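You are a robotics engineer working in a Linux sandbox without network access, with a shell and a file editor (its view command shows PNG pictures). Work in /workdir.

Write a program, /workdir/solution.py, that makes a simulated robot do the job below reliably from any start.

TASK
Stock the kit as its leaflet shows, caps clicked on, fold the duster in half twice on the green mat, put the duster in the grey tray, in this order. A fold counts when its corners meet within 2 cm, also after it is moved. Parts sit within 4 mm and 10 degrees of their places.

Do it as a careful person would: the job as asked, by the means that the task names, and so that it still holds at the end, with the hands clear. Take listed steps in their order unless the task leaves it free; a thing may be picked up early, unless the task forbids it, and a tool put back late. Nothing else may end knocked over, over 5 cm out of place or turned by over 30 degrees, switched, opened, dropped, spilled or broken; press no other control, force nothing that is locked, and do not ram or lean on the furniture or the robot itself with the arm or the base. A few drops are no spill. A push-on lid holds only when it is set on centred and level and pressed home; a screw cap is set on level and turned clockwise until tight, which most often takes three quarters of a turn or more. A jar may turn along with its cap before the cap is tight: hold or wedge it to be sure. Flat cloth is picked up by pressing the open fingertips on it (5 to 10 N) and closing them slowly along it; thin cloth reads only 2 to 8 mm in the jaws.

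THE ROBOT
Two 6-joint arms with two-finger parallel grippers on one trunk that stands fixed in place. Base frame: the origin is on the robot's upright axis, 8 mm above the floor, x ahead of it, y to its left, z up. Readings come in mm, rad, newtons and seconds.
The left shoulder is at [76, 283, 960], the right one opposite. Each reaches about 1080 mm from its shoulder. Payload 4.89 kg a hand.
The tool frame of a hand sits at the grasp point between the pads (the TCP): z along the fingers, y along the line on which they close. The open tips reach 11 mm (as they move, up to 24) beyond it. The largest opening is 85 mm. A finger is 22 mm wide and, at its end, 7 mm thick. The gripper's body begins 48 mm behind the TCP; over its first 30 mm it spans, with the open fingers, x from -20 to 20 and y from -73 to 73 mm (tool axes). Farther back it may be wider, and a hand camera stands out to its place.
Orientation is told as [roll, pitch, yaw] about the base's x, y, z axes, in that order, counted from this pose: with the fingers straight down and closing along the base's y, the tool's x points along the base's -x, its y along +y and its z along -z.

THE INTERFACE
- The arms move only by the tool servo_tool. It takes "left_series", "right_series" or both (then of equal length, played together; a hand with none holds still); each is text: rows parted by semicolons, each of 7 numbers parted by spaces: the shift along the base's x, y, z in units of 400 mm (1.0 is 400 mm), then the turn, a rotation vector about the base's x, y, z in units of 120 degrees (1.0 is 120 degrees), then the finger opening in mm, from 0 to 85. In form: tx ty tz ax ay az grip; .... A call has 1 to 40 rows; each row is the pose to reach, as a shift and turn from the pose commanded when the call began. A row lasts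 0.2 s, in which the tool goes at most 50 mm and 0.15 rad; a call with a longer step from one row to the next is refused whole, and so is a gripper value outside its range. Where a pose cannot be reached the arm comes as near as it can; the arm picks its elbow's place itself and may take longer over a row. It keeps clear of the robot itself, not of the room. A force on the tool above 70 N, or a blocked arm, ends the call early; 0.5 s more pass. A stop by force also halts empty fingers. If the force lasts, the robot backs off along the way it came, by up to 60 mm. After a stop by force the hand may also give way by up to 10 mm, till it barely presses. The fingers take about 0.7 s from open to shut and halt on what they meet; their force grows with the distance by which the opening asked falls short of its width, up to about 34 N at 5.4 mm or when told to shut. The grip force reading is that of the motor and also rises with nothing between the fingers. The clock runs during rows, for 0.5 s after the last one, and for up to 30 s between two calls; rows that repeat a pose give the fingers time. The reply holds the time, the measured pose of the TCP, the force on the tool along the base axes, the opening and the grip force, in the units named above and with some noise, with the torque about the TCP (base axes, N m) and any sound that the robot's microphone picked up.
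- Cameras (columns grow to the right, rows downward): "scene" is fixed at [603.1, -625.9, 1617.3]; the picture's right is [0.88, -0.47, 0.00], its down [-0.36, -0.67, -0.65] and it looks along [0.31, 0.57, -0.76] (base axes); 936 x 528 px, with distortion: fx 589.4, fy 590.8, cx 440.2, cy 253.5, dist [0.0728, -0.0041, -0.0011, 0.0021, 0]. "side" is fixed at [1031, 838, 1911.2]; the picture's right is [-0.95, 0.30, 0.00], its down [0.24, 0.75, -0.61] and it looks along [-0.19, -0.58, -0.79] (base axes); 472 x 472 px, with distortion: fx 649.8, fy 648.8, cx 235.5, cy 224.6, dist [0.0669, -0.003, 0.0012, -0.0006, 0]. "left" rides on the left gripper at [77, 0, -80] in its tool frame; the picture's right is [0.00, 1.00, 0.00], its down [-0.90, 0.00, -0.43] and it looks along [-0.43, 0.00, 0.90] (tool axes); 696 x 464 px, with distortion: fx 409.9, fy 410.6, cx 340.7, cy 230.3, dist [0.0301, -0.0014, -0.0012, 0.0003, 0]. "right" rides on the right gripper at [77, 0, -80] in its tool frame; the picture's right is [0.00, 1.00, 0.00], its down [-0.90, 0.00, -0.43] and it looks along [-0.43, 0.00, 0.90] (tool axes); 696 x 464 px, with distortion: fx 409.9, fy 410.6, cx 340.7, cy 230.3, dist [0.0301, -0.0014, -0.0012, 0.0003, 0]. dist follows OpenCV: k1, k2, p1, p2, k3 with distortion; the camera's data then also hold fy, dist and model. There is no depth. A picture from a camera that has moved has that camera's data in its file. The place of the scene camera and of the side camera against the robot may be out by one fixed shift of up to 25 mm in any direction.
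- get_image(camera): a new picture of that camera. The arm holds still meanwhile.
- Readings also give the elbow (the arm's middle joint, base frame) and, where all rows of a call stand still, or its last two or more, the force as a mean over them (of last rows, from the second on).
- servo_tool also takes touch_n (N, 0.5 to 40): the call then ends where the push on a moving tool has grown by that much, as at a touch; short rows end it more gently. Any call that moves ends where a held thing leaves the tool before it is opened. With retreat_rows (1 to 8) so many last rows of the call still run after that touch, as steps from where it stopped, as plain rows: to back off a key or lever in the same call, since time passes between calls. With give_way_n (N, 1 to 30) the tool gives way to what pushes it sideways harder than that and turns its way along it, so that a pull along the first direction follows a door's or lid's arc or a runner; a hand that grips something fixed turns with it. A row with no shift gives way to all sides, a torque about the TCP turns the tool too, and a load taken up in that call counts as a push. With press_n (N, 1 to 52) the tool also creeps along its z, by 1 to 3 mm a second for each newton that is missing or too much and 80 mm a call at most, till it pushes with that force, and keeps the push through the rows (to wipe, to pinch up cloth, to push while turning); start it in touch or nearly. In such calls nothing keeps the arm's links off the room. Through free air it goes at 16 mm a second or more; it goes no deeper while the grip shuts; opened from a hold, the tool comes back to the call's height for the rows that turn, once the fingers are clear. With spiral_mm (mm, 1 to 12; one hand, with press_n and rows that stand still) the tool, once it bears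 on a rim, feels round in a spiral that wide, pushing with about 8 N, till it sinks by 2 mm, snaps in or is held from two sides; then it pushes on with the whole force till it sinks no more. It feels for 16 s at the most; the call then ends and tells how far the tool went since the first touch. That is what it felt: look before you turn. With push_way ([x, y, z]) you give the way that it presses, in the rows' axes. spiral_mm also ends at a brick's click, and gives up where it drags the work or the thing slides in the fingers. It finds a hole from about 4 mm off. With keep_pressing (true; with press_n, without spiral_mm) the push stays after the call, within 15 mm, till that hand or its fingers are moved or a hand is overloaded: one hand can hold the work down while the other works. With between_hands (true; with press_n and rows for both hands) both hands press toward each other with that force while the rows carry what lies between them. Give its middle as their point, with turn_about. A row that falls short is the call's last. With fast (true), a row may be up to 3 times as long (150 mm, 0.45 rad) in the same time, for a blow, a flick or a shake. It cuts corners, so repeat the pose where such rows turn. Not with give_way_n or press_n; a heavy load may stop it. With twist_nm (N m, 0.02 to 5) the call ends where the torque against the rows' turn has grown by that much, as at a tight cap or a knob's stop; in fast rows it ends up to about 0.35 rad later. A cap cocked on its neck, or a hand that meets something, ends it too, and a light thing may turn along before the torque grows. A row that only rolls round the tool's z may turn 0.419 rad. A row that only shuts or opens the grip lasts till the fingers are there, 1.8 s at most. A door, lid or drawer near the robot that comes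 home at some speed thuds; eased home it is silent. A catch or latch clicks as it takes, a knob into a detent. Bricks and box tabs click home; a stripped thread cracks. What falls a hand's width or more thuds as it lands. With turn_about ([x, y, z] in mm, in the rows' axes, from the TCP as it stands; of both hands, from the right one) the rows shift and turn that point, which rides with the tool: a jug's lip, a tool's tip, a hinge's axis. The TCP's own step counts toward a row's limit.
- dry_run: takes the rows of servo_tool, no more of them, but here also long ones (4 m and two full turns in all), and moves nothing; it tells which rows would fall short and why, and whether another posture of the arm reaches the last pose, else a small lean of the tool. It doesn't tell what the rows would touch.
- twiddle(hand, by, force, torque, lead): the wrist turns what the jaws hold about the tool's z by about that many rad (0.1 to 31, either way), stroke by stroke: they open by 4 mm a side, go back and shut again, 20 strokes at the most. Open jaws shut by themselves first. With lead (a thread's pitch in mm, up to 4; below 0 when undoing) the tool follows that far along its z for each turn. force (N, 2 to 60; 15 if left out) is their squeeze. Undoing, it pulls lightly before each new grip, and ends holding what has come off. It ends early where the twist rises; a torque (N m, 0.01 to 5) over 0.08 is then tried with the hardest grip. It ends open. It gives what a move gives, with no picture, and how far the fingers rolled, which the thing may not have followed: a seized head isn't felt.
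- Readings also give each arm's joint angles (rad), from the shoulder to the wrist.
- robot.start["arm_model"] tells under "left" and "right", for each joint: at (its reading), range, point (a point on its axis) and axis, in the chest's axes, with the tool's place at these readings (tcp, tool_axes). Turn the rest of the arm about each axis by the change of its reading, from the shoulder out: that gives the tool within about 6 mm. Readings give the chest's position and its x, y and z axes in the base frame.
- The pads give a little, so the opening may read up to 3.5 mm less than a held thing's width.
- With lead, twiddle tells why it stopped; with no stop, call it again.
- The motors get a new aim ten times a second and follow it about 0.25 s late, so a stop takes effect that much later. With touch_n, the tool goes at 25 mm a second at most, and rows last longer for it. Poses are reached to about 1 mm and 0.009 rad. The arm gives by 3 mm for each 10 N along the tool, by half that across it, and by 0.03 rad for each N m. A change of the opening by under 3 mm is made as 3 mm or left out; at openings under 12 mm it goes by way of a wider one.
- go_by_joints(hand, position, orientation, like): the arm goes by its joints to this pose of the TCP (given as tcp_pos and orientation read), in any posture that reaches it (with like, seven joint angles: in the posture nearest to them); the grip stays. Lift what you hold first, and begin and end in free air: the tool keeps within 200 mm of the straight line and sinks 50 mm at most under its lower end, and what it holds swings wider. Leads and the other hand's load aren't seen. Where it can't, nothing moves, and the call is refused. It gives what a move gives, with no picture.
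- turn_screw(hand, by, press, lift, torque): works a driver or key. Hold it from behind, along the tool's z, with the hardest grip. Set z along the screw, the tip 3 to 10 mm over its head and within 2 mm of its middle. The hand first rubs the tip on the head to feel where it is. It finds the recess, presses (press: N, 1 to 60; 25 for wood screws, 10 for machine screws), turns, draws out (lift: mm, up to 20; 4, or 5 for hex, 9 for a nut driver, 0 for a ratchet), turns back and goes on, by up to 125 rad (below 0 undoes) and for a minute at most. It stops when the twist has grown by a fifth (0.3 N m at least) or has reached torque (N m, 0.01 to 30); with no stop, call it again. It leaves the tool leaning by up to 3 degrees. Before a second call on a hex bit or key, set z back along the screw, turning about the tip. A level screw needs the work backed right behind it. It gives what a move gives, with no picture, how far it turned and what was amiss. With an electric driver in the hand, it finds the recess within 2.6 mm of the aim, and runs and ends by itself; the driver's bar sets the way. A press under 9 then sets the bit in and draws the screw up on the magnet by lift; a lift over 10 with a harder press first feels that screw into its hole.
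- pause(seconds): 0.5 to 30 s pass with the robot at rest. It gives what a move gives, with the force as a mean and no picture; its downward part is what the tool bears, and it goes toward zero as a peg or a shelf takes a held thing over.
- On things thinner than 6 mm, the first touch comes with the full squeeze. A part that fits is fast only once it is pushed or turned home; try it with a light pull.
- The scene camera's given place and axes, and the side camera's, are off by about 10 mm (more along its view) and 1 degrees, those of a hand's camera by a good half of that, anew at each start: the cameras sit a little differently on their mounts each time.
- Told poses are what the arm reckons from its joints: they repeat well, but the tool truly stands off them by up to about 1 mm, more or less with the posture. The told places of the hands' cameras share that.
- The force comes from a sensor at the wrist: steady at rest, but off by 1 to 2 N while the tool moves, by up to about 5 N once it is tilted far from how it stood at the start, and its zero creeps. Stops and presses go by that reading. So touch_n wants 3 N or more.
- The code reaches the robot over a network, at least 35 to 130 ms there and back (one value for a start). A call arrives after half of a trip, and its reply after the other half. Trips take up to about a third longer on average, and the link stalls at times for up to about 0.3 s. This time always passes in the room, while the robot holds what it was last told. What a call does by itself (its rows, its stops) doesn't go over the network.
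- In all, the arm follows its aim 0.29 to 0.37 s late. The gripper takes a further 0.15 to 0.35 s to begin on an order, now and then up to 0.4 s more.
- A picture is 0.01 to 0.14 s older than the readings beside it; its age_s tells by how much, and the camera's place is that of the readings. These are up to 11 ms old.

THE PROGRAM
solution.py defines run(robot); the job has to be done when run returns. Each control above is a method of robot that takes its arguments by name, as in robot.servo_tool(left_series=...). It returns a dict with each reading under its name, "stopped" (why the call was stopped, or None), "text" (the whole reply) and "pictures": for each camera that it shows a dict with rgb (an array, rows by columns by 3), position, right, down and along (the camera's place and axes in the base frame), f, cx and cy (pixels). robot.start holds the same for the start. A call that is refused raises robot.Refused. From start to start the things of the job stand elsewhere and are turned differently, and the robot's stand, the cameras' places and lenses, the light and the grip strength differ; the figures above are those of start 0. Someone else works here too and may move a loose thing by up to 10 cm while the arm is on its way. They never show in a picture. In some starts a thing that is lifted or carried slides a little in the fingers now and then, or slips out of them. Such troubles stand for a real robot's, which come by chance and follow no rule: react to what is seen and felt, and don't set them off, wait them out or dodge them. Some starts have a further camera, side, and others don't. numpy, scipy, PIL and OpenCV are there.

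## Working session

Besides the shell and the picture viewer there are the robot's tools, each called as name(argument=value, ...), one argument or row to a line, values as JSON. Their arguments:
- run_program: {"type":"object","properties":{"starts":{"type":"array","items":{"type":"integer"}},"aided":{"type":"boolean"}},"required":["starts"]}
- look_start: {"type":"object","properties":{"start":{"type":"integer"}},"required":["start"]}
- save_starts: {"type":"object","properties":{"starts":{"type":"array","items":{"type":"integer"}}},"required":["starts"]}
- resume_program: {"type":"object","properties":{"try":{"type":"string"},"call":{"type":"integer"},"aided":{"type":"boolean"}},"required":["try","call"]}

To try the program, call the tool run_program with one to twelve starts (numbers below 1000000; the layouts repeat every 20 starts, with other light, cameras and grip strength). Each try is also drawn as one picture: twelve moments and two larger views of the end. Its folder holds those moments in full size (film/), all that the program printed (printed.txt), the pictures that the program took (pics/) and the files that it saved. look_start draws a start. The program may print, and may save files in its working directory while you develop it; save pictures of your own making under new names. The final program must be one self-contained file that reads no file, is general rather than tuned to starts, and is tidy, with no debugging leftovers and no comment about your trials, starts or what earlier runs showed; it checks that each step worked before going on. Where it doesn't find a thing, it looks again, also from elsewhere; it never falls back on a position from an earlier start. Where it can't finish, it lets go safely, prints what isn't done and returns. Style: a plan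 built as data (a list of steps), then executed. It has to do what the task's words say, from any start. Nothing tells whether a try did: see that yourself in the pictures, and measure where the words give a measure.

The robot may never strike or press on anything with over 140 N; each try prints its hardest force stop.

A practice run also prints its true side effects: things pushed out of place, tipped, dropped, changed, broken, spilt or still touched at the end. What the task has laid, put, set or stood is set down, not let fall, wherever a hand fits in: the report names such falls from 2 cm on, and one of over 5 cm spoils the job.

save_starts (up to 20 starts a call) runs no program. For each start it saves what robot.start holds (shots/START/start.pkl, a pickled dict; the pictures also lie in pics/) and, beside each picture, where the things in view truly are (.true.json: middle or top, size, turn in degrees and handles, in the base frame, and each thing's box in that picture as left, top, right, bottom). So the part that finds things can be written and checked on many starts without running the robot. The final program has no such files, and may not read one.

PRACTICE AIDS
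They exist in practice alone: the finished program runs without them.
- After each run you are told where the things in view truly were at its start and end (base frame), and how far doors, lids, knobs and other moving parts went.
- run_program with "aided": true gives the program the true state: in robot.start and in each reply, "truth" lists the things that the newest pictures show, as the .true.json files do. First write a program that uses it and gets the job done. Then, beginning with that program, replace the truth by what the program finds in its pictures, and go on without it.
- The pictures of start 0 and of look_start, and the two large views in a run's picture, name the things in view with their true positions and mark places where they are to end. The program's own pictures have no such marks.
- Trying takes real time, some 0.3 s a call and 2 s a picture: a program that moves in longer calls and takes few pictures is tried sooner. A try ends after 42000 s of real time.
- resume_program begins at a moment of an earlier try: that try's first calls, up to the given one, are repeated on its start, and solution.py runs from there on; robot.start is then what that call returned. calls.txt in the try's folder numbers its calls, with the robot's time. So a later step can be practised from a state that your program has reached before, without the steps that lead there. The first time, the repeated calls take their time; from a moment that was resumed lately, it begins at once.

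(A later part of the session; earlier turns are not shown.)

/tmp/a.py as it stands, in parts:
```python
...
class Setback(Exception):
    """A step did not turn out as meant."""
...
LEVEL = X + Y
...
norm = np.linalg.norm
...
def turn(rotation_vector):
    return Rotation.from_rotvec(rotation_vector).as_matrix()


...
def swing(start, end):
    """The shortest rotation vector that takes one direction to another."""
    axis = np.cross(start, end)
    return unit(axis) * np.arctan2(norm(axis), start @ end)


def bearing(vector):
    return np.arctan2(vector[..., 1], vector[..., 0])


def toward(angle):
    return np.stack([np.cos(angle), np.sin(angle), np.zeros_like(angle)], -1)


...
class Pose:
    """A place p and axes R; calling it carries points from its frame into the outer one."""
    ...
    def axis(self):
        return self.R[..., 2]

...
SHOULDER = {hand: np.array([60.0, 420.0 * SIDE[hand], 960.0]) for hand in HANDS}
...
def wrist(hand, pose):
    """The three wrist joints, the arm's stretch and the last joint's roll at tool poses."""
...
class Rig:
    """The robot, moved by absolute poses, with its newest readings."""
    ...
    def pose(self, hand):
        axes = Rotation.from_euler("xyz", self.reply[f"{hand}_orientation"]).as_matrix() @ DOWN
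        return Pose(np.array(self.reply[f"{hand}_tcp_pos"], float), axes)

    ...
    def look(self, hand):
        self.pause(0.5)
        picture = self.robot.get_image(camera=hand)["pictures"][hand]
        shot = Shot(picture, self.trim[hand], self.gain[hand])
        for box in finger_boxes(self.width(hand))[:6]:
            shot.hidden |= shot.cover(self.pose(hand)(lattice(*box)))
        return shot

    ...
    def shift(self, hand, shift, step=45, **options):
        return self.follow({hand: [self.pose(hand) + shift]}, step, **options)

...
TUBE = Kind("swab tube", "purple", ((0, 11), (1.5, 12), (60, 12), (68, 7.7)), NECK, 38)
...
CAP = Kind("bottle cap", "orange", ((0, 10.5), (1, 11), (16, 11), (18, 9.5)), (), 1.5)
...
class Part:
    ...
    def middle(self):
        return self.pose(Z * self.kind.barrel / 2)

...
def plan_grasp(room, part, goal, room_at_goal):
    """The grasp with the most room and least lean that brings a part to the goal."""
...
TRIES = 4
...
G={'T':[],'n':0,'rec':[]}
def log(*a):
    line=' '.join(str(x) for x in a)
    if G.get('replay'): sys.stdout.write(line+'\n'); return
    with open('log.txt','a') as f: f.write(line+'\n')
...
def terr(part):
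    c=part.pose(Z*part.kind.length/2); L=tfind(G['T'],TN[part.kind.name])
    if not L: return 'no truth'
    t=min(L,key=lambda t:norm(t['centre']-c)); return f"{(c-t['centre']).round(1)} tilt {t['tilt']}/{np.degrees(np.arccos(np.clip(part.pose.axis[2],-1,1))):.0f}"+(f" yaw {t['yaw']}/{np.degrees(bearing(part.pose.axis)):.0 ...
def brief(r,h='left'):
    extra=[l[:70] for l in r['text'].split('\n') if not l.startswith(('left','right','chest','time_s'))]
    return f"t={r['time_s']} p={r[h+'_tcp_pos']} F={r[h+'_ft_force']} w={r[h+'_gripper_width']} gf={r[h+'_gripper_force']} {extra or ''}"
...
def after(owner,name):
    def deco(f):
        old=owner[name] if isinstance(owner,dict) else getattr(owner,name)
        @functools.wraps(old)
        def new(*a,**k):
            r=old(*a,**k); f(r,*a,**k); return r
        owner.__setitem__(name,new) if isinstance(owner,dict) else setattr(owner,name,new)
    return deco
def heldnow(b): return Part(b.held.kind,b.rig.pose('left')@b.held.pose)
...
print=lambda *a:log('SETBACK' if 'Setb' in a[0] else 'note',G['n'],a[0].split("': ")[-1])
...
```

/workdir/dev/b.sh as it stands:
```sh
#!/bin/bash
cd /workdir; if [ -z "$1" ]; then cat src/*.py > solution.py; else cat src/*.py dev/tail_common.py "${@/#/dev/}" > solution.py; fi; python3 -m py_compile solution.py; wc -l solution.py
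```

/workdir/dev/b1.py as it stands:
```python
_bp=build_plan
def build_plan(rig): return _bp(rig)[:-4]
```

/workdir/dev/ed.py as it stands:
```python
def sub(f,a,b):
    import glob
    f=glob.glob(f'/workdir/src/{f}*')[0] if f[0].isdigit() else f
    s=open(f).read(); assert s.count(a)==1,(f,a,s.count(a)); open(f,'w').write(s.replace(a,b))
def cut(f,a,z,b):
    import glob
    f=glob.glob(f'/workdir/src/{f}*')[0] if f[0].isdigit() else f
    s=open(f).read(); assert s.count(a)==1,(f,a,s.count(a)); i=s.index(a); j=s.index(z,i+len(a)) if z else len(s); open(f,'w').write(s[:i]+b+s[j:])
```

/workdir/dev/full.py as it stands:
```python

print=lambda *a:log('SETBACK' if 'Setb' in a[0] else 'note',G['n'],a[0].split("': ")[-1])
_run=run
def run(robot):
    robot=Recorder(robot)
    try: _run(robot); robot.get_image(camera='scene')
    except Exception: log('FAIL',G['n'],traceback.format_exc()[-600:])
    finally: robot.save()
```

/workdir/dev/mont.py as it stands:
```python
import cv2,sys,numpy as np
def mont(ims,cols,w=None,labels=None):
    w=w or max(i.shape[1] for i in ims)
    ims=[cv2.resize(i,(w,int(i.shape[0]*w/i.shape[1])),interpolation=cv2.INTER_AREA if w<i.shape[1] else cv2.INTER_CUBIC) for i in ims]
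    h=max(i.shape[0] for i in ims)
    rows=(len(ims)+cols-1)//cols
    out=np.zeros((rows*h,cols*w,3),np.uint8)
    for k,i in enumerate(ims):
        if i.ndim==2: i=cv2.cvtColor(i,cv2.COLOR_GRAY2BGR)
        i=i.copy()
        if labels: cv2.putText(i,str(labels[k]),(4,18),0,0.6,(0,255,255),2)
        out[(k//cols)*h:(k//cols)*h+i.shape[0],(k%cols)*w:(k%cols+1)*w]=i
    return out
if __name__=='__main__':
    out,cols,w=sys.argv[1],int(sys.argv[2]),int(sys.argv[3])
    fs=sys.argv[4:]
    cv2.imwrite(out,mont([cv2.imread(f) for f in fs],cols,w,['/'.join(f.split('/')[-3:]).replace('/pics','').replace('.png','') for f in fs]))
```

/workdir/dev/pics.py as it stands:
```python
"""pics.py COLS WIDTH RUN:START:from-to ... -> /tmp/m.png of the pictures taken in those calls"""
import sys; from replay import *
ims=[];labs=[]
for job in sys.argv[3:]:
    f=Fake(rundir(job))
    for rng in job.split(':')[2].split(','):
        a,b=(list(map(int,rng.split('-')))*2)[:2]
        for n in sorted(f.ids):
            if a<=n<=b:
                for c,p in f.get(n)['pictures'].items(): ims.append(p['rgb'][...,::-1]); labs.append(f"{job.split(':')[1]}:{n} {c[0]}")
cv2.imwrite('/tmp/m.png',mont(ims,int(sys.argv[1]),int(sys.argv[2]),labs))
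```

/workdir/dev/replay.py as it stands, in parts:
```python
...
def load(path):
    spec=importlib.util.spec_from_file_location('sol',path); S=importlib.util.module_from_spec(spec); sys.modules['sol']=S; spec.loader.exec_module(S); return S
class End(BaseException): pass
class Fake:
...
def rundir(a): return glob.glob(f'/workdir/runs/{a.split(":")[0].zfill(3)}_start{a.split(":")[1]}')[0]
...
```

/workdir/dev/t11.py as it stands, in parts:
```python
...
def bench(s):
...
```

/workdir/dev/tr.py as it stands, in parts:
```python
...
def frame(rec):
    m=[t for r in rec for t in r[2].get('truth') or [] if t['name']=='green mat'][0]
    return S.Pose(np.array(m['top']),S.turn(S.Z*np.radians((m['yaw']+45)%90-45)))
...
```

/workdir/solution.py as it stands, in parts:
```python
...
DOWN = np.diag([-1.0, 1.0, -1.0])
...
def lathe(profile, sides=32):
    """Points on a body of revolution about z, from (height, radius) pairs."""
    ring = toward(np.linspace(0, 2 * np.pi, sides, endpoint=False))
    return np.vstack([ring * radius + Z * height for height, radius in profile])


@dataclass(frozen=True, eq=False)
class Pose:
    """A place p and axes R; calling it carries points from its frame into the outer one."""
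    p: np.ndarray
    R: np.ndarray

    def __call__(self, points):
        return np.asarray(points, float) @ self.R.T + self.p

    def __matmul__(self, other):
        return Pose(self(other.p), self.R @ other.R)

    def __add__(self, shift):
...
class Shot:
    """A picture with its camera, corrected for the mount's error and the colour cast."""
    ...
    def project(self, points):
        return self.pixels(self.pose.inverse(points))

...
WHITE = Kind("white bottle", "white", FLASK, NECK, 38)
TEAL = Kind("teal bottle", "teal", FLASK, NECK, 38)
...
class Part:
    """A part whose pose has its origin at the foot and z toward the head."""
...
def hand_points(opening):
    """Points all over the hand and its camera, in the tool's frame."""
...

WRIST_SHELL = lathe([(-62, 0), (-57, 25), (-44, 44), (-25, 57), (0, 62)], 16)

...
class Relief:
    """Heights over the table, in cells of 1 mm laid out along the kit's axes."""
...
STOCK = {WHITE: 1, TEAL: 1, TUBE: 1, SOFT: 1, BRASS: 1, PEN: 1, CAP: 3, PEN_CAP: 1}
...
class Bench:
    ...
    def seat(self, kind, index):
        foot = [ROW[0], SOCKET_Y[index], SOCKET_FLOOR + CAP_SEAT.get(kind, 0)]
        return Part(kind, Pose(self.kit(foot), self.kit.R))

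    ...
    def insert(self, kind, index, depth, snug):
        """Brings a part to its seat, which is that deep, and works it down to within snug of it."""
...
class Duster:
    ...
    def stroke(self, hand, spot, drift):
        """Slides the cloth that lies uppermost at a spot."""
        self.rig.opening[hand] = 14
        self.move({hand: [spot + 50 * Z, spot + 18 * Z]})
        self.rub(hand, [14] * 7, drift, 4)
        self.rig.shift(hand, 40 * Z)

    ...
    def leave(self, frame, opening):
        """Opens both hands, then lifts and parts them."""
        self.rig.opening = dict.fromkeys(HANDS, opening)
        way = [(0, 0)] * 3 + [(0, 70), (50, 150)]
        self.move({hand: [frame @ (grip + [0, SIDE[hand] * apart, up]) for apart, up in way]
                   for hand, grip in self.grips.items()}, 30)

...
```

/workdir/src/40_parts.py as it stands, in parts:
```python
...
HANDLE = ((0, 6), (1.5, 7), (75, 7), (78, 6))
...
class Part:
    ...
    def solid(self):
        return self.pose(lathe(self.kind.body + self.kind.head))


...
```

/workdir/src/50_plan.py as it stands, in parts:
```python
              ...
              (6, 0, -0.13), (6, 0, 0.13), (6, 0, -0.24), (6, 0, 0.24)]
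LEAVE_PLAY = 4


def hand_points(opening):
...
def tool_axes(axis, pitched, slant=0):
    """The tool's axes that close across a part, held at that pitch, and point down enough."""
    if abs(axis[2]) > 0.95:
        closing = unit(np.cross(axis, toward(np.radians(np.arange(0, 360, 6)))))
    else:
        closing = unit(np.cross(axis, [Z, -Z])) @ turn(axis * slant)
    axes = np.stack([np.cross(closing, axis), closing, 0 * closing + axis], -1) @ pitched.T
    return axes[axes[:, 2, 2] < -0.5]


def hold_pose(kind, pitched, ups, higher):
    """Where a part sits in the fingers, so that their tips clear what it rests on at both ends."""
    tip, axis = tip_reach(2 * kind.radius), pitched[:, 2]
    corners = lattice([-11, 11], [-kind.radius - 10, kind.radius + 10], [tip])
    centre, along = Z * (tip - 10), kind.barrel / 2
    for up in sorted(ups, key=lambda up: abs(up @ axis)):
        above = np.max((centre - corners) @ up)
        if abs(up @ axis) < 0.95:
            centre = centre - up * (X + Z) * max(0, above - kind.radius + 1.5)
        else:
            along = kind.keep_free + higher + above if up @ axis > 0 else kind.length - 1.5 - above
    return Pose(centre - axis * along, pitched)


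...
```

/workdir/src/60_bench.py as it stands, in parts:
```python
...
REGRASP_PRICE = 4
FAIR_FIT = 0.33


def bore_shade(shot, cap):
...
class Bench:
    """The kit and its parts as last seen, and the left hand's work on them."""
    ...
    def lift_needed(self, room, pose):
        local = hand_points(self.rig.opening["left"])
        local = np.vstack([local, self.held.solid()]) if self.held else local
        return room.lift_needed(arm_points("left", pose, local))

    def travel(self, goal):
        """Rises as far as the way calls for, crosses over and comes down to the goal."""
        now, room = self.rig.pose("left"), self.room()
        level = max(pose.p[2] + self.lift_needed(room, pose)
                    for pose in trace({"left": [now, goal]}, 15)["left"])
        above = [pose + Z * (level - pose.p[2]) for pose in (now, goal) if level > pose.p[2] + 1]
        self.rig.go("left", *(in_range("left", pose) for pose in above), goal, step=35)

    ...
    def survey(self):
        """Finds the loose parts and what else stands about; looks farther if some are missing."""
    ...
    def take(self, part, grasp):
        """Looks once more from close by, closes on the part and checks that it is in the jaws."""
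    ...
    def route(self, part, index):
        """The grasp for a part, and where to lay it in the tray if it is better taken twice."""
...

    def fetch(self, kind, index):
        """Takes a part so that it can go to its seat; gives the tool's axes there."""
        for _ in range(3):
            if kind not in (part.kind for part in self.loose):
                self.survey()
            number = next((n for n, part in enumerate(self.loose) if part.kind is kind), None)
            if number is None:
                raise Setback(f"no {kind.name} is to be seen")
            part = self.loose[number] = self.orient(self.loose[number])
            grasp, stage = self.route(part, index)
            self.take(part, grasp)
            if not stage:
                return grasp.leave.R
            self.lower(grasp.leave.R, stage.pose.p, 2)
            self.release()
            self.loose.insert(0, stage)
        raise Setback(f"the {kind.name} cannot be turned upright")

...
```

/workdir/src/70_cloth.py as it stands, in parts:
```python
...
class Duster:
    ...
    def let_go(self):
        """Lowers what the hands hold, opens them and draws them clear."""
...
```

```bash
cd /workdir/dev && cp -r ../src ../src_v2 && python3 - <<'E'
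from ed import *
sub('50','''LEAVE_PLAY = 4
''','''LEAVE_PLAY = 4
LYING_SLOPE = 0.2
''')
sub('50','if abs(axis[2]) > 0.95:','if abs(axis[2]) > LYING_SLOPE:')
sub('50','if abs(up @ axis) < 0.95:','if abs(up @ axis) < LYING_SLOPE:')
sub('60','''FAIR_FIT = 0.33
''','''FAIR_FIT = 0.33
FAR_OUT, RAKE_STROKE = 1050, 75
''')
sub('60','''    def fetch(self, kind, index):
''','''    def rake_in(self, part):
        """Draws a part that is out of reach nearer with a brush's handle; puts the brush back."""
        brushes = [other for other in self.loose if other.kind.body == HANDLE and other.upright]
        outward, ways = bearing(part.middle - SHOULDER["left"]), []
        for brush, side in product(brushes, (-1, 1)):
            along, draw = toward(outward + side * np.radians([45, 135]))
            behind = np.min((part.solid() - part.middle) @ draw) - 2 * brush.kind.radius
            foot = part.middle * LEVEL + 10 * along + behind * draw + Z * (self.kit.p[2] + 9.5)
            room = self.room(brush)
            grasp = plan_grasp(room, brush, Pose(foot, turn(swing(Z, 0.4 * Z - along))), room)
            hindrance = room.lift_needed(part.solid() + RAKE_STROKE * draw)
            ways.append((grasp.price + hindrance, brush, grasp, draw))
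        if not any(grasp.hold for _, _, grasp, _ in ways):
            raise Setback(f"the {part.kind.name} is out of reach")
        _, brush, grasp, draw = min(ways, key=lambda way: way[0])
        self.take(brush, grasp)
        self.travel(grasp.leave)
        self.rig.shift("left", RAKE_STROKE * draw, step=4, touch_n=6)
        self.let_go()
        self.survey()

    def fetch(self, kind, index):
''')
sub('60','''            grasp, stage = self.route(part, index)
''','''            grasp, stage = self.route(part, index)
            if not grasp.hold and norm(part.middle - SHOULDER["left"]) > FAR_OUT:
                self.rake_in(part)
                continue
''')
E
cat tail_common.py | head -120; grep -n "def spot_parts" -A42 ../src/40_parts.py
```

```text
import sys,pickle,time,traceback,functools
np.set_printoptions(precision=2,suppress=True,linewidth=200)
G={'T':[],'n':0,'rec':[]}
def log(*a):
    line=' '.join(str(x) for x in a)
    if G.get('replay'): sys.stdout.write(line+'\n'); return
    with open('log.txt','a') as f: f.write(line+'\n')
def tfind(tr,name): return [t for t in tr if t['name']==name]
TN={'white bottle':'contact cleaner bottle','teal bottle':'screen cleaner bottle','swab tube':'swab tube','red brush':'soft brush','yellow brush':'brass brush','pen':'contact pen','bottle cap':'bottle cap','pen cap':'pen cap'}
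def terr(part):
    c=part.pose(Z*part.kind.length/2); L=tfind(G['T'],TN[part.kind.name])
    if not L: return 'no truth'
    t=min(L,key=lambda t:norm(t['centre']-c)); return f"{(c-t['centre']).round(1)} tilt {t['tilt']}/{np.degrees(np.arccos(np.clip(part.pose.axis[2],-1,1))):.0f}"+(f" yaw {t['yaw']}/{np.degrees(bearing(part.pose.axis)):.0f}" if t['tilt']>5 else '')
def brief(r,h='left'):
    extra=[l[:70] for l in r['text'].split('\n') if not l.startswith(('left','right','chest','time_s'))]
    return f"t={r['time_s']} p={r[h+'_tcp_pos']} F={r[h+'_ft_force']} w={r[h+'_gripper_width']} gf={r[h+'_gripper_force']} {extra or ''}"
class Recorder:
    def __init__(s,robot):
        s.robot=robot; s.start=robot.start; s.Refused=robot.Refused; s.note('start',{},robot.start)
    def note(s,name,kw,r):
        if r.get('truth'): G['T']=r['truth']
        G['rec'].append((name,kw,{**r,'pictures':{c:{k:v for k,v in p.items() if k!='rgb'} for c,p in r.get('pictures',{}).items()}}))
        for l in r.get('text','').split('\n') if name!='start' else []:
            if l.startswith('heard') or (l.startswith('stopped') and 'as much as was asked' not in l) or 'went since' in l: log('     !',G['n'],l[:110])
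    def __getattr__(s,name):
        def call(**kw):
            G['n']+=1; r=getattr(s.robot,name)(**kw); s.note(name,kw,r); return r
        return call
    def save(s):
        if not G.get('replay'): pickle.dump(G['rec'],open('rec.pkl','wb'))
def after(owner,name):
    def deco(f):
        old=owner[name] if isinstance(owner,dict) else getattr(owner,name)
        @functools.wraps(old)
        def new(*a,**k):
            r=old(*a,**k); f(r,*a,**k); return r
        owner.__setitem__(name,new) if isinstance(owner,dict) else setattr(owner,name,new)
    return deco
def heldnow(b): return Part(b.held.kind,b.rig.pose('left')@b.held.pose)
def traytruth(kit):
    L=tfind(G['T'],'grey tray'); return (kit.p+4*Z-L[0]['top'],round(np.degrees(bearing(kit.R[:,0]))-L[0]['yaw']-90,1).item()) if L else ''
@after(globals(),'calibrate')
def _(r,rig,hand,kit): log('cal',hand,r.p,rig.trim[hand],rig.gain[hand],*traytruth(r))
@after(Bench,'survey')
def _(r,b,*a): log('survey',G['n'],len(b.loose),'; '.join(f'{p.kind.name} {terr(p)}' for p in b.loose if 'no' in terr(p) or max(abs(float(v)) for v in terr(p)[1:].split(']')[0].split())>2.5) if G['T'] else [p.kind.name for p in b.loose])
@after(Bench,'take')
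def _(r,b,part,g): log(' take',G['n'],part.kind.name,'price',round(g.price,1),'lean',*(round(norm(attitude('left',p)[:2]),2) for p in (g.take,g.leave)),terr(heldnow(b)),b.rig.width('left'),b.rig.reply['left_gripper_force'])
@after(Bench,'track_kit')
def _(r,b,shot,sh,i=None): log('  track',G['n'],i,r,*traytruth(b.kit),terr(b.seat(b.stacks[i][-1],i)) if i is not None and b.stacks[i] else '','held '+terr(heldnow(b)) if b.held else '')
@after(Bench,'check_hold')
def _(r,b,*a): log('  HOLD',G['n'],terr(heldnow(b)))
@after(Bench,'lower')
def _(r,b,axes,foot,*a): log('  lower',G['n'],round(b.height_over(foot),1),terr(heldnow(b)))
@after(globals(),'bore_shade')
def _(r,shot,cap): log('  bore',G['n'],round(float(r),2),terr(cap))
134:def spot_parts(shots, kit, kind, count, area):
135-    """Up to count loose parts of a kind at the given spots, standing or lying, likeliest first."""
136-    ground = area * LEVEL + Z * floor_at(kit, area)[:, None]
137-    half = kind.barrel / 2
138-    stances = [(Z * (half + HOLDER_FLOOR * bool(kind.sunk)), [Z], kind.sunk),
139-               (Z * kind.radius, toward(np.arange(0, np.pi, 3 / (half + kind.radius))), 0)]
140-    trials = []
141-    for rise, directions, sunk in stances:
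142-        hits = np.array([shot.at(shot.mask(kind.colour), ground + rise) for shot in shots])
143-        middles = (ground + rise)[np.nansum(hits, 0) > 0.45 * np.isfinite(hits).sum(0) + 0.3]
144-        for axis in directions if len(middles) else []:
145-            feet, axes = middles - axis * half, np.tile(axis, (len(middles), 1))
146-            trials.append(np.c_[likeness(shots, kind, feet, axis, sunk), feet, axes, middles])
147-    trials, found = np.vstack(trials or [np.zeros((0, 10))]), []
148-    trials = trials[np.argsort(-trials[:, 0])]
149-    while len(found) < count + 3 and len(trials) and trials[0, 0] > 0.22:
150-        scores, (feet, axes, middles) = trials[:, 0], np.hsplit(trials[:, 1:], 3)
151-        close = norm(middles - middles[0], axis=1) < 1.8 * kind.radius
152-        best_of_each_stance = np.flatnonzero(close)[np.unique(axes[close, 2], return_index=True)[1]]
153-        rivals = [(scores[n], *sharpen(shots, Part(kind, Pose(feet[n], turn(swing(Z, axes[n]))))))
154-                  for n in best_of_each_stance]
155-        score, part, fit = max(rivals, key=lambda rival: rival[0] * rival[2])
156-        found.append((score * min(fit, 1) * (1.3 if part.upright else 1), part))
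157-        trials = trials[~close]
158-    found.sort(key=lambda item: -item[0])
159-    return [part for merit, part in found[:count] if merit > 0.25]
160-
161-
```

```bash
cd /workdir/dev && cat > rk.py <<'E'
LEAFLET=[(TUBE,2),(CAP,2)]; TRIES=2
@after(Bench,'survey')
def _(r,b,*a): b.loose.sort(key=lambda p:-norm(p.middle-SHOULDER['left'])); log('far',[(p.kind.name,p.middle.round().tolist(),p.upright) for p in b.loose if p.kind is CAP][:1])
_lg=Bench.let_go
def _lg2(b):
    if b.held: b.rig.look('left'); b.rig.robot.get_image(camera='scene'); log('raked',G['n'],brief(b.rig.reply),terr(heldnow(b)))
    _lg(b)
Bench.let_go=_lg2
_sh=Rig.shift
def _sh2(rig,hand,shift,**k):
    if k.get('step')==4 and k.get('touch_n')==6: rig.look('left'); rig.robot.get_image(camera='scene'); log('pre',G['n'],brief(rig.reply),wrist('left',rig.pose('left'))[1:],shift)
    return _sh(rig,hand,shift,**k)
Rig.shift=_sh2
E
./b.sh c_common.py full.py b1.py rk.py
```

```text
1833 solution.py
```

run_program(
  starts=[4084],
  aided=true,
)

```text
start 4084: the program ran to its end; ended at 240 s after 147 calls; force stops 0; side effects: none; picture: runs/086_start4084/film.png
truly, at the start (base frame, mm): contact cleaner bottle middle [959.0, 324.0, 765.0], turned -121.0 degrees; screen cleaner bottle middle [609.0, 290.0, 765.0], turned 22.0 degrees; swab tube middle [709.0, 341.0, 765.0], turned -177.0 degrees; soft brush middle [809.0, 297.0, 783.0], turned -117.0 degrees; brass brush middle [863.0, 270.0, 783.0], turned -117.0 degrees; contact pen middle [916.0, 243.0, 780.0], turned -117.0 degrees; bottle cap middle [891.0, 402.0, 734.0], turned 32.0 degrees; bottle cap middle [1132.0, 197.0, 734.0], turned 37.0 degrees; bottle cap middle [726.0, 431.0, 734.0], turned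 -23.0 degrees; pen cap middle [824.0, 389.0, 734.0], turned -76.0 degrees; duster middle [567.0, -215.0, 727.0], its own corners [[462.0, -7.0, 727.0], [352.0, -315.0, 726.0], [672.0, -416.0, 727.0], [771.0, -132.0, 726.0]], 96% lying open; green mat top [557.0, -222.0, 726.0], turned -122.0 degrees; grey tray top [691.0, 119.0, 729.0], turned -122.0 degrees; small microphone middle [834.0, 519.0, 740.0], turned -125.0 degrees; cleaning kit middle [719.0, 101.0, 745.0], turned -122.0 degrees; brush holder middle [863.0, 270.0, 739.0], turned -117.0 degrees
truly, at the end (base frame, mm): contact cleaner bottle middle [959.0, 324.0, 765.0], turned -121.0 degrees; screen cleaner bottle middle [609.0, 290.0, 765.0], turned 22.0 degrees; swab tube middle [822.0, 45.0, 773.0], turned 159.0 degrees; soft brush middle [745.0, 262.0, 783.0], turned -101.0 degrees; brass brush middle [862.0, 270.0, 777.0], turned -117.0 degrees; contact pen middle [863.0, 239.0, 780.0], turned -100.0 degrees; bottle cap middle [891.0, 402.0, 734.0], turned 32.0 degrees; bottle cap middle [822.0, 45.0, 810.0], turned 35.0 degrees; bottle cap middle [726.0, 431.0, 734.0], turned -23.0 degrees; pen cap middle [824.0, 389.0, 734.0], turned -76.0 degrees; duster middle [567.0, -215.0, 727.0], its own corners [[462.0, -7.0, 727.0], [352.0, -315.0, 726.0], [672.0, -416.0, 727.0], [771.0, -132.0, 726.0]], 96% lying open; green mat top [557.0, -222.0, 726.0], turned -122.0 degrees; grey tray top [691.0, 118.0, 729.0], turned -122.0 degrees
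```

```bash
cd /workdir; d=$(ls -d runs/*_start4084 | tail -1); echo $d; cut -c1-220 $d/log.txt
```

```text
runs/086_start4084
cal right [691.83 118.09 723.91] [ -0.94  -1.11 -13.54   0.34  -5.    12.45] [1.   0.99 1.04] [ 0.83 -0.91 -1.09] 0.1
cal left [690.84 119.29 725.52] [-1.74  1.3   9.78 -5.94 -3.67  9.53] [1.06 1.05 1.11] [-0.16  0.29  0.52] 0.2
survey 42 10 
far [('bottle cap', [1131.0, 198.0, 735.0], np.True_)]
 take 51 swab tube price 0.0 lean 0.0 0.0 [0.5 0.7 0.1] tilt 0/0 24.0 33.5
  track 54 2 [0.91 0.92 0.96 0.99 0.96 0.8 ] [0.38 0.13 0.52] 0.2  held [0.4 1.  0.6] tilt 1/1
  lower 58 0.1 [0.7 0.7 0.6] tilt 0/0
  track 63 2 [0.95 0.99 0.68 0.95 1.   0.8 ] [0.01 0.5  0.52] 0.3 [-0.2  0.7  0.5] tilt 0/0 
  bore 66 1.01 [-1.3  1.6  0.5] tilt 0/180
 take 75 yellow brush price 22.2 lean 0.7 0.95 [3.3 8.  0.5] tilt 1/0 13.6 31.3
pre 79 t=139.4 p=[1109.1, 264.8, 771.6] F=[-1.7, -2.3, -0.7] w=13.6 gf=31.0  (np.float64(805.9944644380159), np.float64(1.5548561579098028)) [-62.67 -41.2    0.  ]
raked 83 t=145.4 p=[1046.6, 223.4, 771.0] F=[-1.8, -1.9, -0.1] w=13.6 gf=31.3  [ 5.3  6.2 -3.4] tilt 68/68 yaw -136.0/123
survey 109 9 yellow brush [-0.8  0.2  6.5] tilt 0/0
far [('bottle cap', [1067.0, 163.0, 735.0], np.True_)]
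  bore 112 1.0 [-0.6  1.6  0.5] tilt 0/180
 take 120 bottle cap price 23.5 lean 0.61 0.61 [ 0.5  0.9 -0.3] tilt 0/0 21.6 37.7
  track 123 2 [0.79 0.84 0.79 0.86 0.89 0.86] [0.19 1.68 0.52] 0.2 [-0.2  0.7  0.5] tilt 0/0 held [ 0.5  0.5 -0.3] tilt 0/0
  lower 129 1.1 [0.8 0.9 0.6] tilt 0/0
  track 134 2 [0.11 0.11 0.97 0.19 0.39 0.64] [3.1  2.56 0.52] -0.6 [ 1.7 -0.2 -0.5] tilt 0/0 
     ! 139 heard: snap
  track 143 2 [0.29 0.42 0.99 0.8  0.75 0.74] [1.45 1.9  0.52] -0.2 [0.6 0.1 0.5] tilt 0/0 
note 146 The job is done.
```

```bash
cd /workdir/dev; cat > tl.py <<'E'
import sys,pickle,glob,numpy as np
run,start,rng=sys.argv[1].split(':'); a,b=map(int,rng.split('-'))
rec=pickle.load(open(glob.glob(f'/workdir/runs/{run}_start{start}')[0]+'/rec.pkl','rb'))
for n in range(a,b+1):
    name,kw,r=rec[n]
    if name!='servo_tool': continue
    T={t['name'][:9]:(np.round(t['centre']).astype(int).tolist(),t.get('tilt')) for t in r.get('truth',[]) if t['name'] in sys.argv[2:]}
    print(n,np.round(r['left_tcp_pos']).astype(int).tolist(),np.round(r['left_ft_force']).astype(int).tolist(),round(r['left_gripper_width']),str(r['stopped'])[:14],str(T).replace(' ',''))
E
python3 tl.py 086:4084:64-92 "soft brush" "brass brush" "contact pen"; rm -f /tmp/m.png; python3 pics.py 3 520 086:4084:66-96
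```

```text
64 [1082, 209, 850] [-1, -2, 0] 28 None {'softbrus':([809,297,783],0),'brassbru':([863,270,783],0),'contactp':([916,243,780],0)}
67 [838, 218, 875] [0, -3, -3] 26 None {'softbrus':([809,297,783],0),'brassbru':([863,270,783],0),'contactp':([916,243,780],0)}
70 [861, 269, 817] [-1, -3, -3] 26 None {'softbrus':([809,297,783],0),'brassbru':([863,270,783],0),'contactp':([916,243,780],0)}
71 [862, 269, 818] [0, -3, -3] 26 None {'softbrus':([809,297,783],0),'brassbru':([863,270,783],0),'contactp':([916,243,780],0)}
72 [862, 269, 817] [0, -3, -3] 26 None {'softbrus':([809,297,783],0),'brassbru':([863,270,783],0),'contactp':([916,243,780],0)}
73 [861, 269, 818] [0, -3, -3] 26 None {'softbrus':([809,297,783],0),'brassbru':([863,270,783],0),'contactp':([916,243,780],0)}
74 [861, 269, 818] [-1, -3, -4] 14 None {'softbrus':([809,297,783],0),'brassbru':([862,270,783],1),'contactp':([916,243,780],0)}
75 [861, 269, 843] [0, -3, -4] 14 None {'softbrus':([809,297,783],0),'brassbru':([862,270,808],1),'contactp':([916,243,780],0)}
76 [1109, 265, 772] [-2, -2, -1] 14 None {'softbrus':([800,291,784],8),'brassbru':([1128,239,757],68),'contactp':([914,244,780],0)}
80 [1046, 223, 771] [-2, -2, 0] 14 None {'softbrus':([740,254,785],14),'brassbru':([1065,197,757],68),'contactp':([863,234,783],8)}
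84 [860, 269, 863] [0, -3, -3] 14 None {'softbrus':([745,262,783],0),'brassbru':([861,270,829],1),'contactp':([863,240,780],0)}
85 [862, 269, 844] [0, -4, -3] 14 None {'softbrus':([745,262,783],0),'brassbru':([863,271,810],1),'contactp':([863,240,780],0)}
86 [862, 268, 846] [0, -3, -4] 14 None {'softbrus':([745,262,783],0),'brassbru':([863,270,811],1),'contactp':([863,240,780],0)}
87 [862, 270, 844] [0, -3, -4] 14 None {'softbrus':([745,262,783],0),'brassbru':([863,271,810],1),'contactp':([863,240,780],0)}
88 [861, 268, 845] [-1, -3, -4] 14 None {'softbrus':([745,262,783],0),'brassbru':([862,269,811],0),'contactp':([863,240,780],0)}
89 [861, 268, 812] [0, -3, -1] 14 None {'softbrus':([745,262,783],0),'brassbru':([862,270,777],0),'contactp':([861,236,781],6)}
90 [861, 268, 811] [0, -3, -3] 18 None {'softbrus':([745,262,783],0),'brassbru':([862,270,777],0),'contactp':([861,235,781],6)}
91 [847, 236, 853] [0, -3, -4] 18 None {'softbrus':([745,262,783],0),'brassbru':([862,270,777],0),'contactp':([861,237,781],4)}
92 [892, 160, 1027] [0, 0, 0] 85 None {'softbrus':([745,262,783],0),'brassbru':([862,270,777],0),'contactp':([863,239,780],0)}
```

View /tmp/m.png

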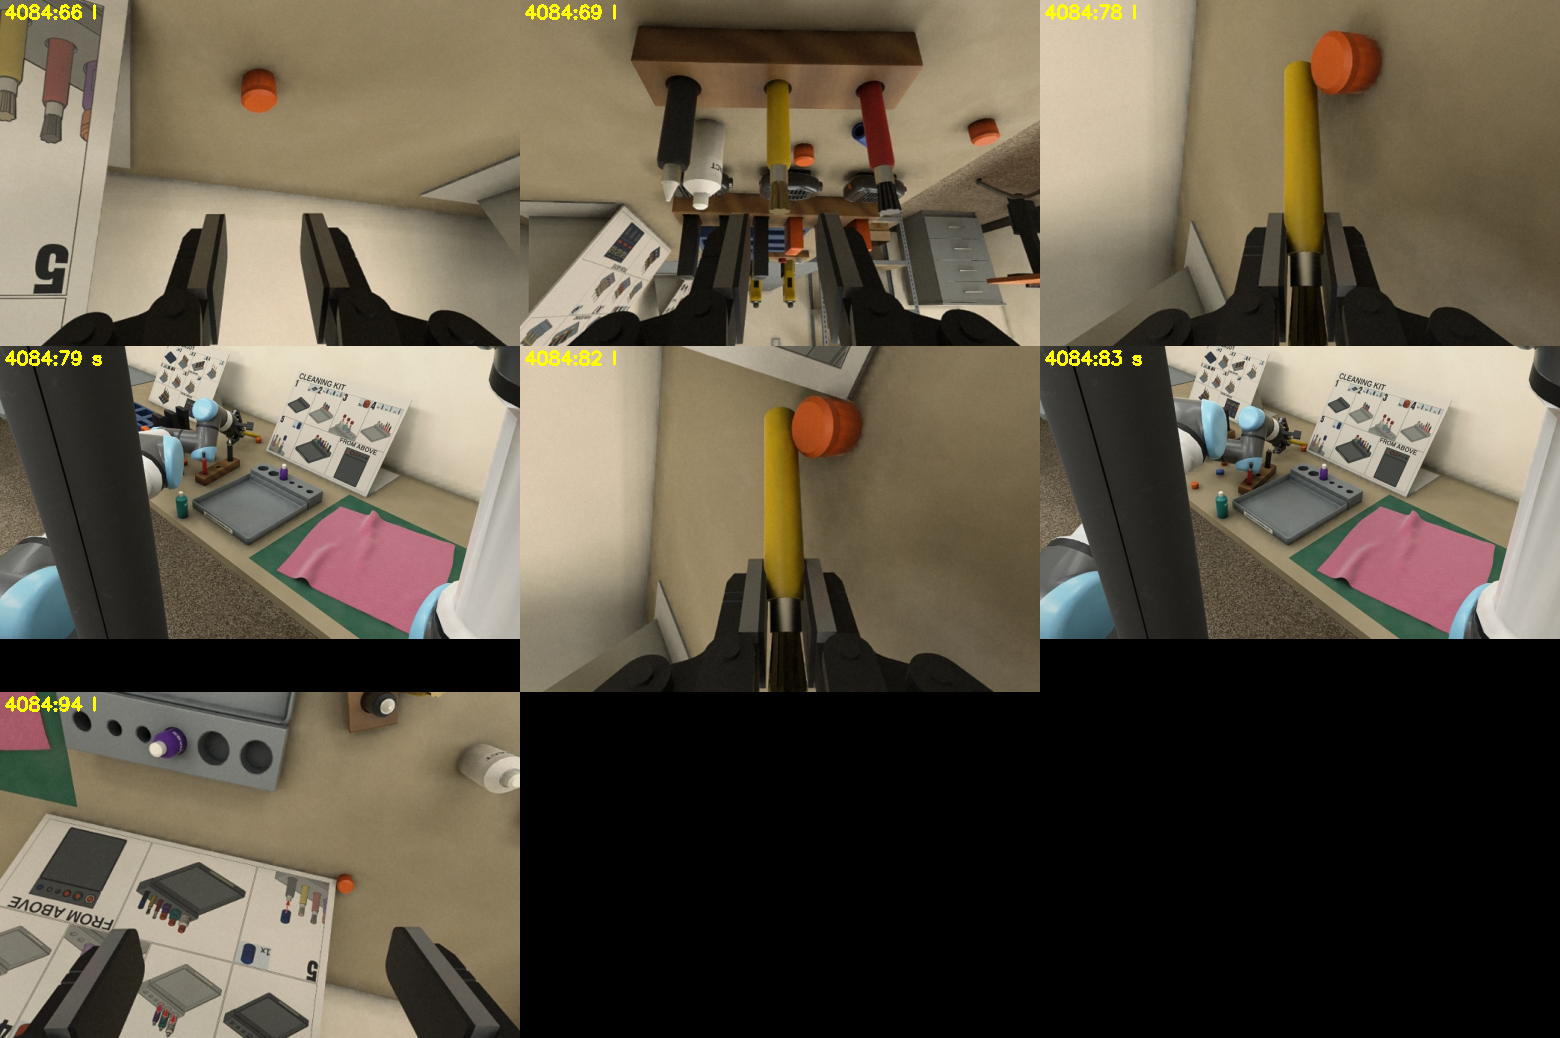

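```bash
cd /workdir/dev; cat > /tmp/w.py <<'E'
import sys,pickle; sys.path.insert(0,'/workdir')
from solution import *
rec=pickle.load(open('/workdir/runs/086_start4084/rec.pkl','rb'))
out=[]
for n,k in ((76,79),(80,83)):
    r=rec[n][2]; pose=Pose(np.array(r['left_tcp_pos']),Rotation.from_euler('xyz',r['left_orientation']).as_matrix()@DOWN)
    J=wrist('left',pose)[0]; print(n,(J-725*Z).round(),pose.axis,r['left_elbow'])
    im=cv2.imread(f'/workdir/runs/086_start4084/pics/{k:03d}_scene.png')
    sh=Shot({**rec[k][2]['pictures']['scene'],'rgb':im[...,::-1].copy()})
    big=cv2.resize(im,None,fx=3,fy=3,interpolation=cv2.INTER_CUBIC)
    for j in J:
        for u in sh.project(j+WRIST_SHELL): cv2.circle(big,tuple((u*3).astype(int)),1,(0,0,255),-1)
    for u in sh.project(np.array([[809,297,835.],[916,243,829],[1132,197,743]])): cv2.circle(big,tuple((u*3).astype(int)),4,(0,255,0),1)
    out.append(big[200:900,700:1500])
cv2.imwrite('/tmp/m.png',np.hstack(out))
E
rm -f /tmp/m.png; python3 /tmp/w.py
```

```text
Traceback (most recent call last):
  File "/tmp/w.py", line 7, in <module>
    J=wrist('left',pose)[0]; print(n,(J-725*Z).round(),pose.axis,r['left_elbow'])
                             ~~~~~^^^^^^^^^^^^^^^^^^^^^^^^^^^^^^^^^^^^^^^^^^^^^^^
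  File "/workdir/solution.py", line 1812, in <lambda>
    print=lambda *a:log('SETBACK' if 'Setb' in a[0] else 'note',G['n'],a[0].split("': ")[-1])
                                     ^^^^^^^^^^^^^^
TypeError: argument of type 'int' is not iterable
```

View /tmp/m.png

```text
The path /tmp/m.png does not exist. Please provide a valid path.
```

```bash
cd /workdir/dev; sed -i 's/^rec=pickle/del print\nrec=pickle/' /tmp/w.py; rm -f /tmp/m.png; python3 /tmp/w.py
```

```text
76 [[855. 436. 106.]
 [858. 309. 106.]
 [917. 310. 187.]] [ 0.79 -0.19 -0.58] [484.9, 424.9, 963.1][ WARN:0@0.233] global loadsave.cpp:275 findDecoder imread_('/workdir/runs/086_start4084/pics/079_scene.png'): can't open/read file: check file path/integrity
Traceback (most recent call last):
  File "/tmp/w.py", line 10, in <module>
    sh=Shot({**rec[k][2]['pictures']['scene'],'rgb':im[...,::-1].copy()})
                                                    ~~^^^^^^^^^^
TypeError: 'NoneType' object is not subscriptable
```

View /tmp/m.png

```text
The path /tmp/m.png does not exist. Please provide a valid path.
```

```bash
cd /workdir/dev; cat replay.py | head -60; ls ../runs/086_start4084/pics | grep scene
```

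```text
"""replay.py RUN [calls to dump fits at...]: replays a recorded run through solution.py (or the run's own with OWN=1)."""
import sys,os,pickle,glob,cv2,numpy as np,importlib.util
sys.path.insert(0,'/workdir/dev')
from mont import mont
def load(path):
    spec=importlib.util.spec_from_file_location('sol',path); S=importlib.util.module_from_spec(spec); sys.modules['sol']=S; spec.loader.exec_module(S); return S
class End(BaseException): pass
class Fake:
    class Refused(Exception): pass
    def __init__(s,d,last=10**9):
        s.d=d; s.rec=pickle.load(open(d+'/rec.pkl','rb')); s.n=0; s.ids=dict(zip([n for n,r in enumerate(s.rec) if r[2]['pictures']],sorted({int(os.path.basename(f).split('_')[0]) for f in glob.glob(d+'/pics/*.png')}))); s.start=s.get(0); s.last=last
    def get(s,n):
        r=dict(s.rec[n][2]); r['pictures']={c:{**p,'rgb':cv2.imread(f'{s.d}/pics/{s.ids[n]:03d}_{c}.png')[...,::-1].copy()} for c,p in r['pictures'].items()}; return r
    def __getattr__(s,name):
        def call(**kw):
            s.n+=1
            if s.n>=len(s.rec) or s.n>s.last or s.rec[s.n][0]!=name: raise End(s.n)
            return s.get(s.n)
        return call
def overlay(S,model,images,n0,n1,scale=3):
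    out={}
    for (rgb,mask),a,b in zip(images,model(n0),model(n1)):
        if id(rgb) not in out: out[id(rgb)]=[cv2.resize((np.clip(rgb,0,1)**.7*255).astype(np.uint8)[...,::-1],None,fx=scale,fy=scale,interpolation=cv2.INTER_CUBIC),[]]
        im,pts=out[id(rgb)]
        m=cv2.resize(np.nan_to_num(mask),None,fx=scale,fy=scale)>.5; near=np.zeros(m.shape,np.uint8); h=cv2.convexHull((b*scale+1).astype(np.int32)); cv2.fillConvexPoly(near,h,1); cv2.polylines(near,[h],True,1,30)
        im[(cv2.morphologyEx(m.astype(np.uint8),cv2.MORPH_GRADIENT,np.ones((2,2)))>0)&(near>0)]=(255,255,0)
        cv2.polylines(im,[h],True,(0,255,0),1)
        for p in S.match_outline(rgb,mask,b,2)[2]: cv2.circle(im,tuple((p*scale+1).round().astype(int)),2,(0,0,255),-1)
        pts.append(b*scale)
    res=[]
    for im,pts in out.values():
        p=np.clip(np.vstack(pts),0,im.shape[1::-1]); c=(p.min(0)+p.max(0))/2; r=max(np.ptp(p,axis=0).max()/2+40,120)
        res.append(cv2.getRectSubPix(im,(int(2*r),int(2*r)),tuple(map(float,c))))
    return res
def rundir(a): return glob.glob(f'/workdir/runs/{a.split(":")[0].zfill(3)}_start{a.split(":")[1]}')[0]
if __name__=='__main__':
    ims=[]
    for job in sys.argv[1:]:
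        d=rundir(job); at=[int(x) for x in job.split(':')[2].split(',')] if job.count(':')>1 else []
        ids=sorted(Fake(d).ids); at=[max(i for i in ids if i<=a) for a in at]
        S=load(d+'/solution.py' if os.environ.get('OWN') else '/workdir/solution.py'); S.G['replay']=True
        if not os.environ.get('V'): 
            S.log=lambda *a: print(*a) if (not at or S.G['n'] in at) else None
        old=S.fit_outlines
        def new(model,images,spread,*a,old=old,S=S,at=at,**k):
            r=old(model,images,spread,*a,**k)
            if S.G['n'] in at: ims.extend(overlay(S,model,images,np.zeros(len(spread)),r[0])); print(S.G['n'],r)
            return r
        S.fit_outlines=new
        try: S.run(Fake(d,max(at) if at else 10**9))
        except End as e: print('end',e)
    if ims: cv2.imwrite('/tmp/m.png',mont(ims,min(len(ims),3),600))
000_scene.json
000_scene.png
097_scene.json
097_scene.png
101_scene.json
101_scene.png
173_scene.json
173_scene.png
```

```bash
cd /workdir/dev; sed -i 's/{k:03d}_scene/{k+18:03d}_scene/' /tmp/w.py; rm -f /tmp/m.png; python3 /tmp/w.py
cat > /tmp/st.py <<'E'
import sys; sys.path.insert(0,'/workdir/dev')
from replay import *
S=load('/workdir/solution.py'); S.G['replay']=True; S.log=lambda *a:None
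def grab(b,part):
    pickle.dump(dict(kit=(b.kit.p,b.kit.R),loose=[(p.kind.name,p.pose.p,p.pose.R) for p in b.loose],cl=(b.clutter.frame.p,b.clutter.frame.R,b.clutter.heights)),open('/tmp/bench.pkl','wb')); raise End()
S.Bench.rake_in=grab
try: S.run(Fake(rundir('86:4084')))
except End: print('ok')
E
python3 /tmp/st.py
```

```text
76 [[855. 436. 106.]
 [858. 309. 106.]
 [917. 310. 187.]] [ 0.79 -0.19 -0.58] [484.9, 424.9, 963.1]
80 [[800. 397. 106.]
 [796. 270. 106.]
 [855. 268. 187.]] [ 0.79 -0.19 -0.58] [475.0, 404.1, 1051.9]
ok
```

View /tmp/m.png

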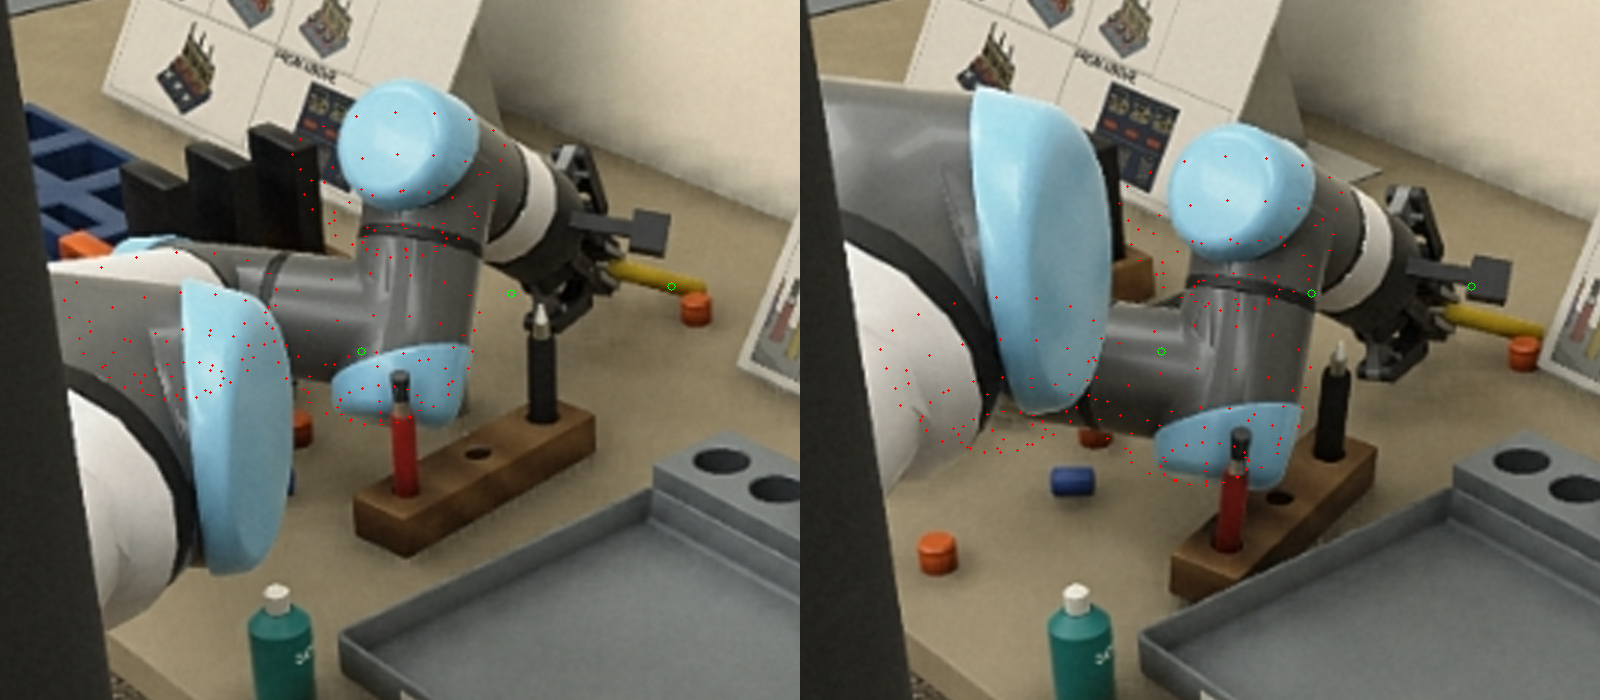

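```bash
cd /workdir/dev; python3 - <<'E'
from ed import *
sub('50','WRIST_SHELL = lathe([(-62, 0), (-57, 25), (-44, 44), (-25, 57), (0, 62)], 16)','WRIST_SHELL = lathe(64 * toward(np.linspace(np.pi / 2, np.pi, 8))[:, :2], 36)')
sub('50','''@dataclass
class Grasp:''','''@dataclass
class Lane:
    """A room in which the hand has to go on by a stroke."""
    room: Room
    stroke: np.ndarray

    def price(self, pose, local):
        return max(self.room.price(pose + gone, local) for gone in np.linspace(0, self.stroke, 5))


@dataclass
class Grasp:''')
E
./b.sh; cat > /tmp/sc.py <<'E'
import sys,pickle,time; sys.path.insert(0,'/workdir')
from solution import *
D=pickle.load(open('/tmp/bench.pkl','rb')); K={k.name:k for k in STOCK}
b=Bench(None); b.kit=Pose(*D['kit']); b.loose=[Part(K[n],Pose(p,R)) for n,p,R in D['loose'] if n not in('white bottle','teal bottle')]; b.clutter=Relief(Pose(*D['cl'][:2]),D['cl'][2])
b.stacks[:3]=[[WHITE,CAP],[TEAL,CAP],[TUBE]]
part=b.loose[0]; outward=bearing(part.middle-SHOULDER['left'])
for az,slope,side in product((25,35,45),(0.4,0.6),(-1,1)):
    along,draw=toward(outward+side*np.radians([az,az+90])); res=[]
    for brush in [p for p in b.loose if p.kind.body==HANDLE]:
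        t=time.time()
        behind=np.min((part.solid()-part.middle)@draw)-12
        foot=part.middle*LEVEL+9*along+behind*draw+Z*(b.kit.p[2]+9.5); room=b.room(brush)
        g=plan_grasp(room,brush,Pose(foot,turn(swing(Z,slope*Z-along))),Lane(room,75*draw))
        res.append((brush.kind.colour,round(float(g.price),1),*([round(float(np.arccos(-g.leave.axis[2])),2),round(float(wrist('left',g.leave)[1])),Lane(room,75*draw).price(g.leave,hand_points(18))] if g.hold else []),round(time.time()-t)))
    moved=Part(part.kind,part.pose+75*draw); g=plan_grasp(b.room(part),moved,b.seat(CAP,2).pose,b.room(part,2))
    print(az,slope,side,res,'hindr',round(room.lift_needed(moved.solid())),'then',round(float(g.price),1),g.hold and round(float(np.arccos(-g.take.axis[2])),2))
E
python3 /tmp/sc.py
```

```text
1728 solution.py
25 0.4 -1 [('yellow', 11.1, 0.69, 804, 0, 7), ('red', 14.3, 0.69, 804, 4, 5)] hindr 91 then inf None
25 0.4 1 [('yellow', 28.5, 0.68, 805, 18, 9), ('red', 28.2, 0.68, 805, 18, 6)] hindr 15 then inf None
25 0.6 -1 [('yellow', 9.3, 0.75, 804, 0, 7), ('red', 16.9, 0.75, 804, 8, 9)] hindr 91 then inf None
25 0.6 1 [('yellow', 10.5, 0.78, 802, 1, 10), ('red', 12.3, 0.73, 804, 3, 7)] hindr 15 then inf None
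35 0.4 -1 [('yellow', inf, 8), ('red', inf, 5)] hindr 62 then inf None
35 0.4 1 [('yellow', inf, 9), ('red', inf, 5)] hindr 15 then 13.0 0.87
35 0.6 -1 [('yellow', 15.9, 0.8, 805, 4, 8), ('red', inf, 7)] hindr 62 then inf None
35 0.6 1 [('yellow', inf, 10), ('red', 18.8, 0.81, 805, 8, 4)] hindr 15 then 13.0 0.87
45 0.4 -1 [('yellow', inf, 6), ('red', inf, 2)] hindr 47 then 29.3 0.7
45 0.4 1 [('yellow', inf, 6), ('red', inf, 2)] hindr 15 then 7.7 0.7
45 0.6 -1 [('yellow', inf, 6), ('red', inf, 2)] hindr 47 then 29.3 0.7
45 0.6 1 [('yellow', inf, 6), ('red', inf, 2)] hindr 15 then 7.7 0.7
```

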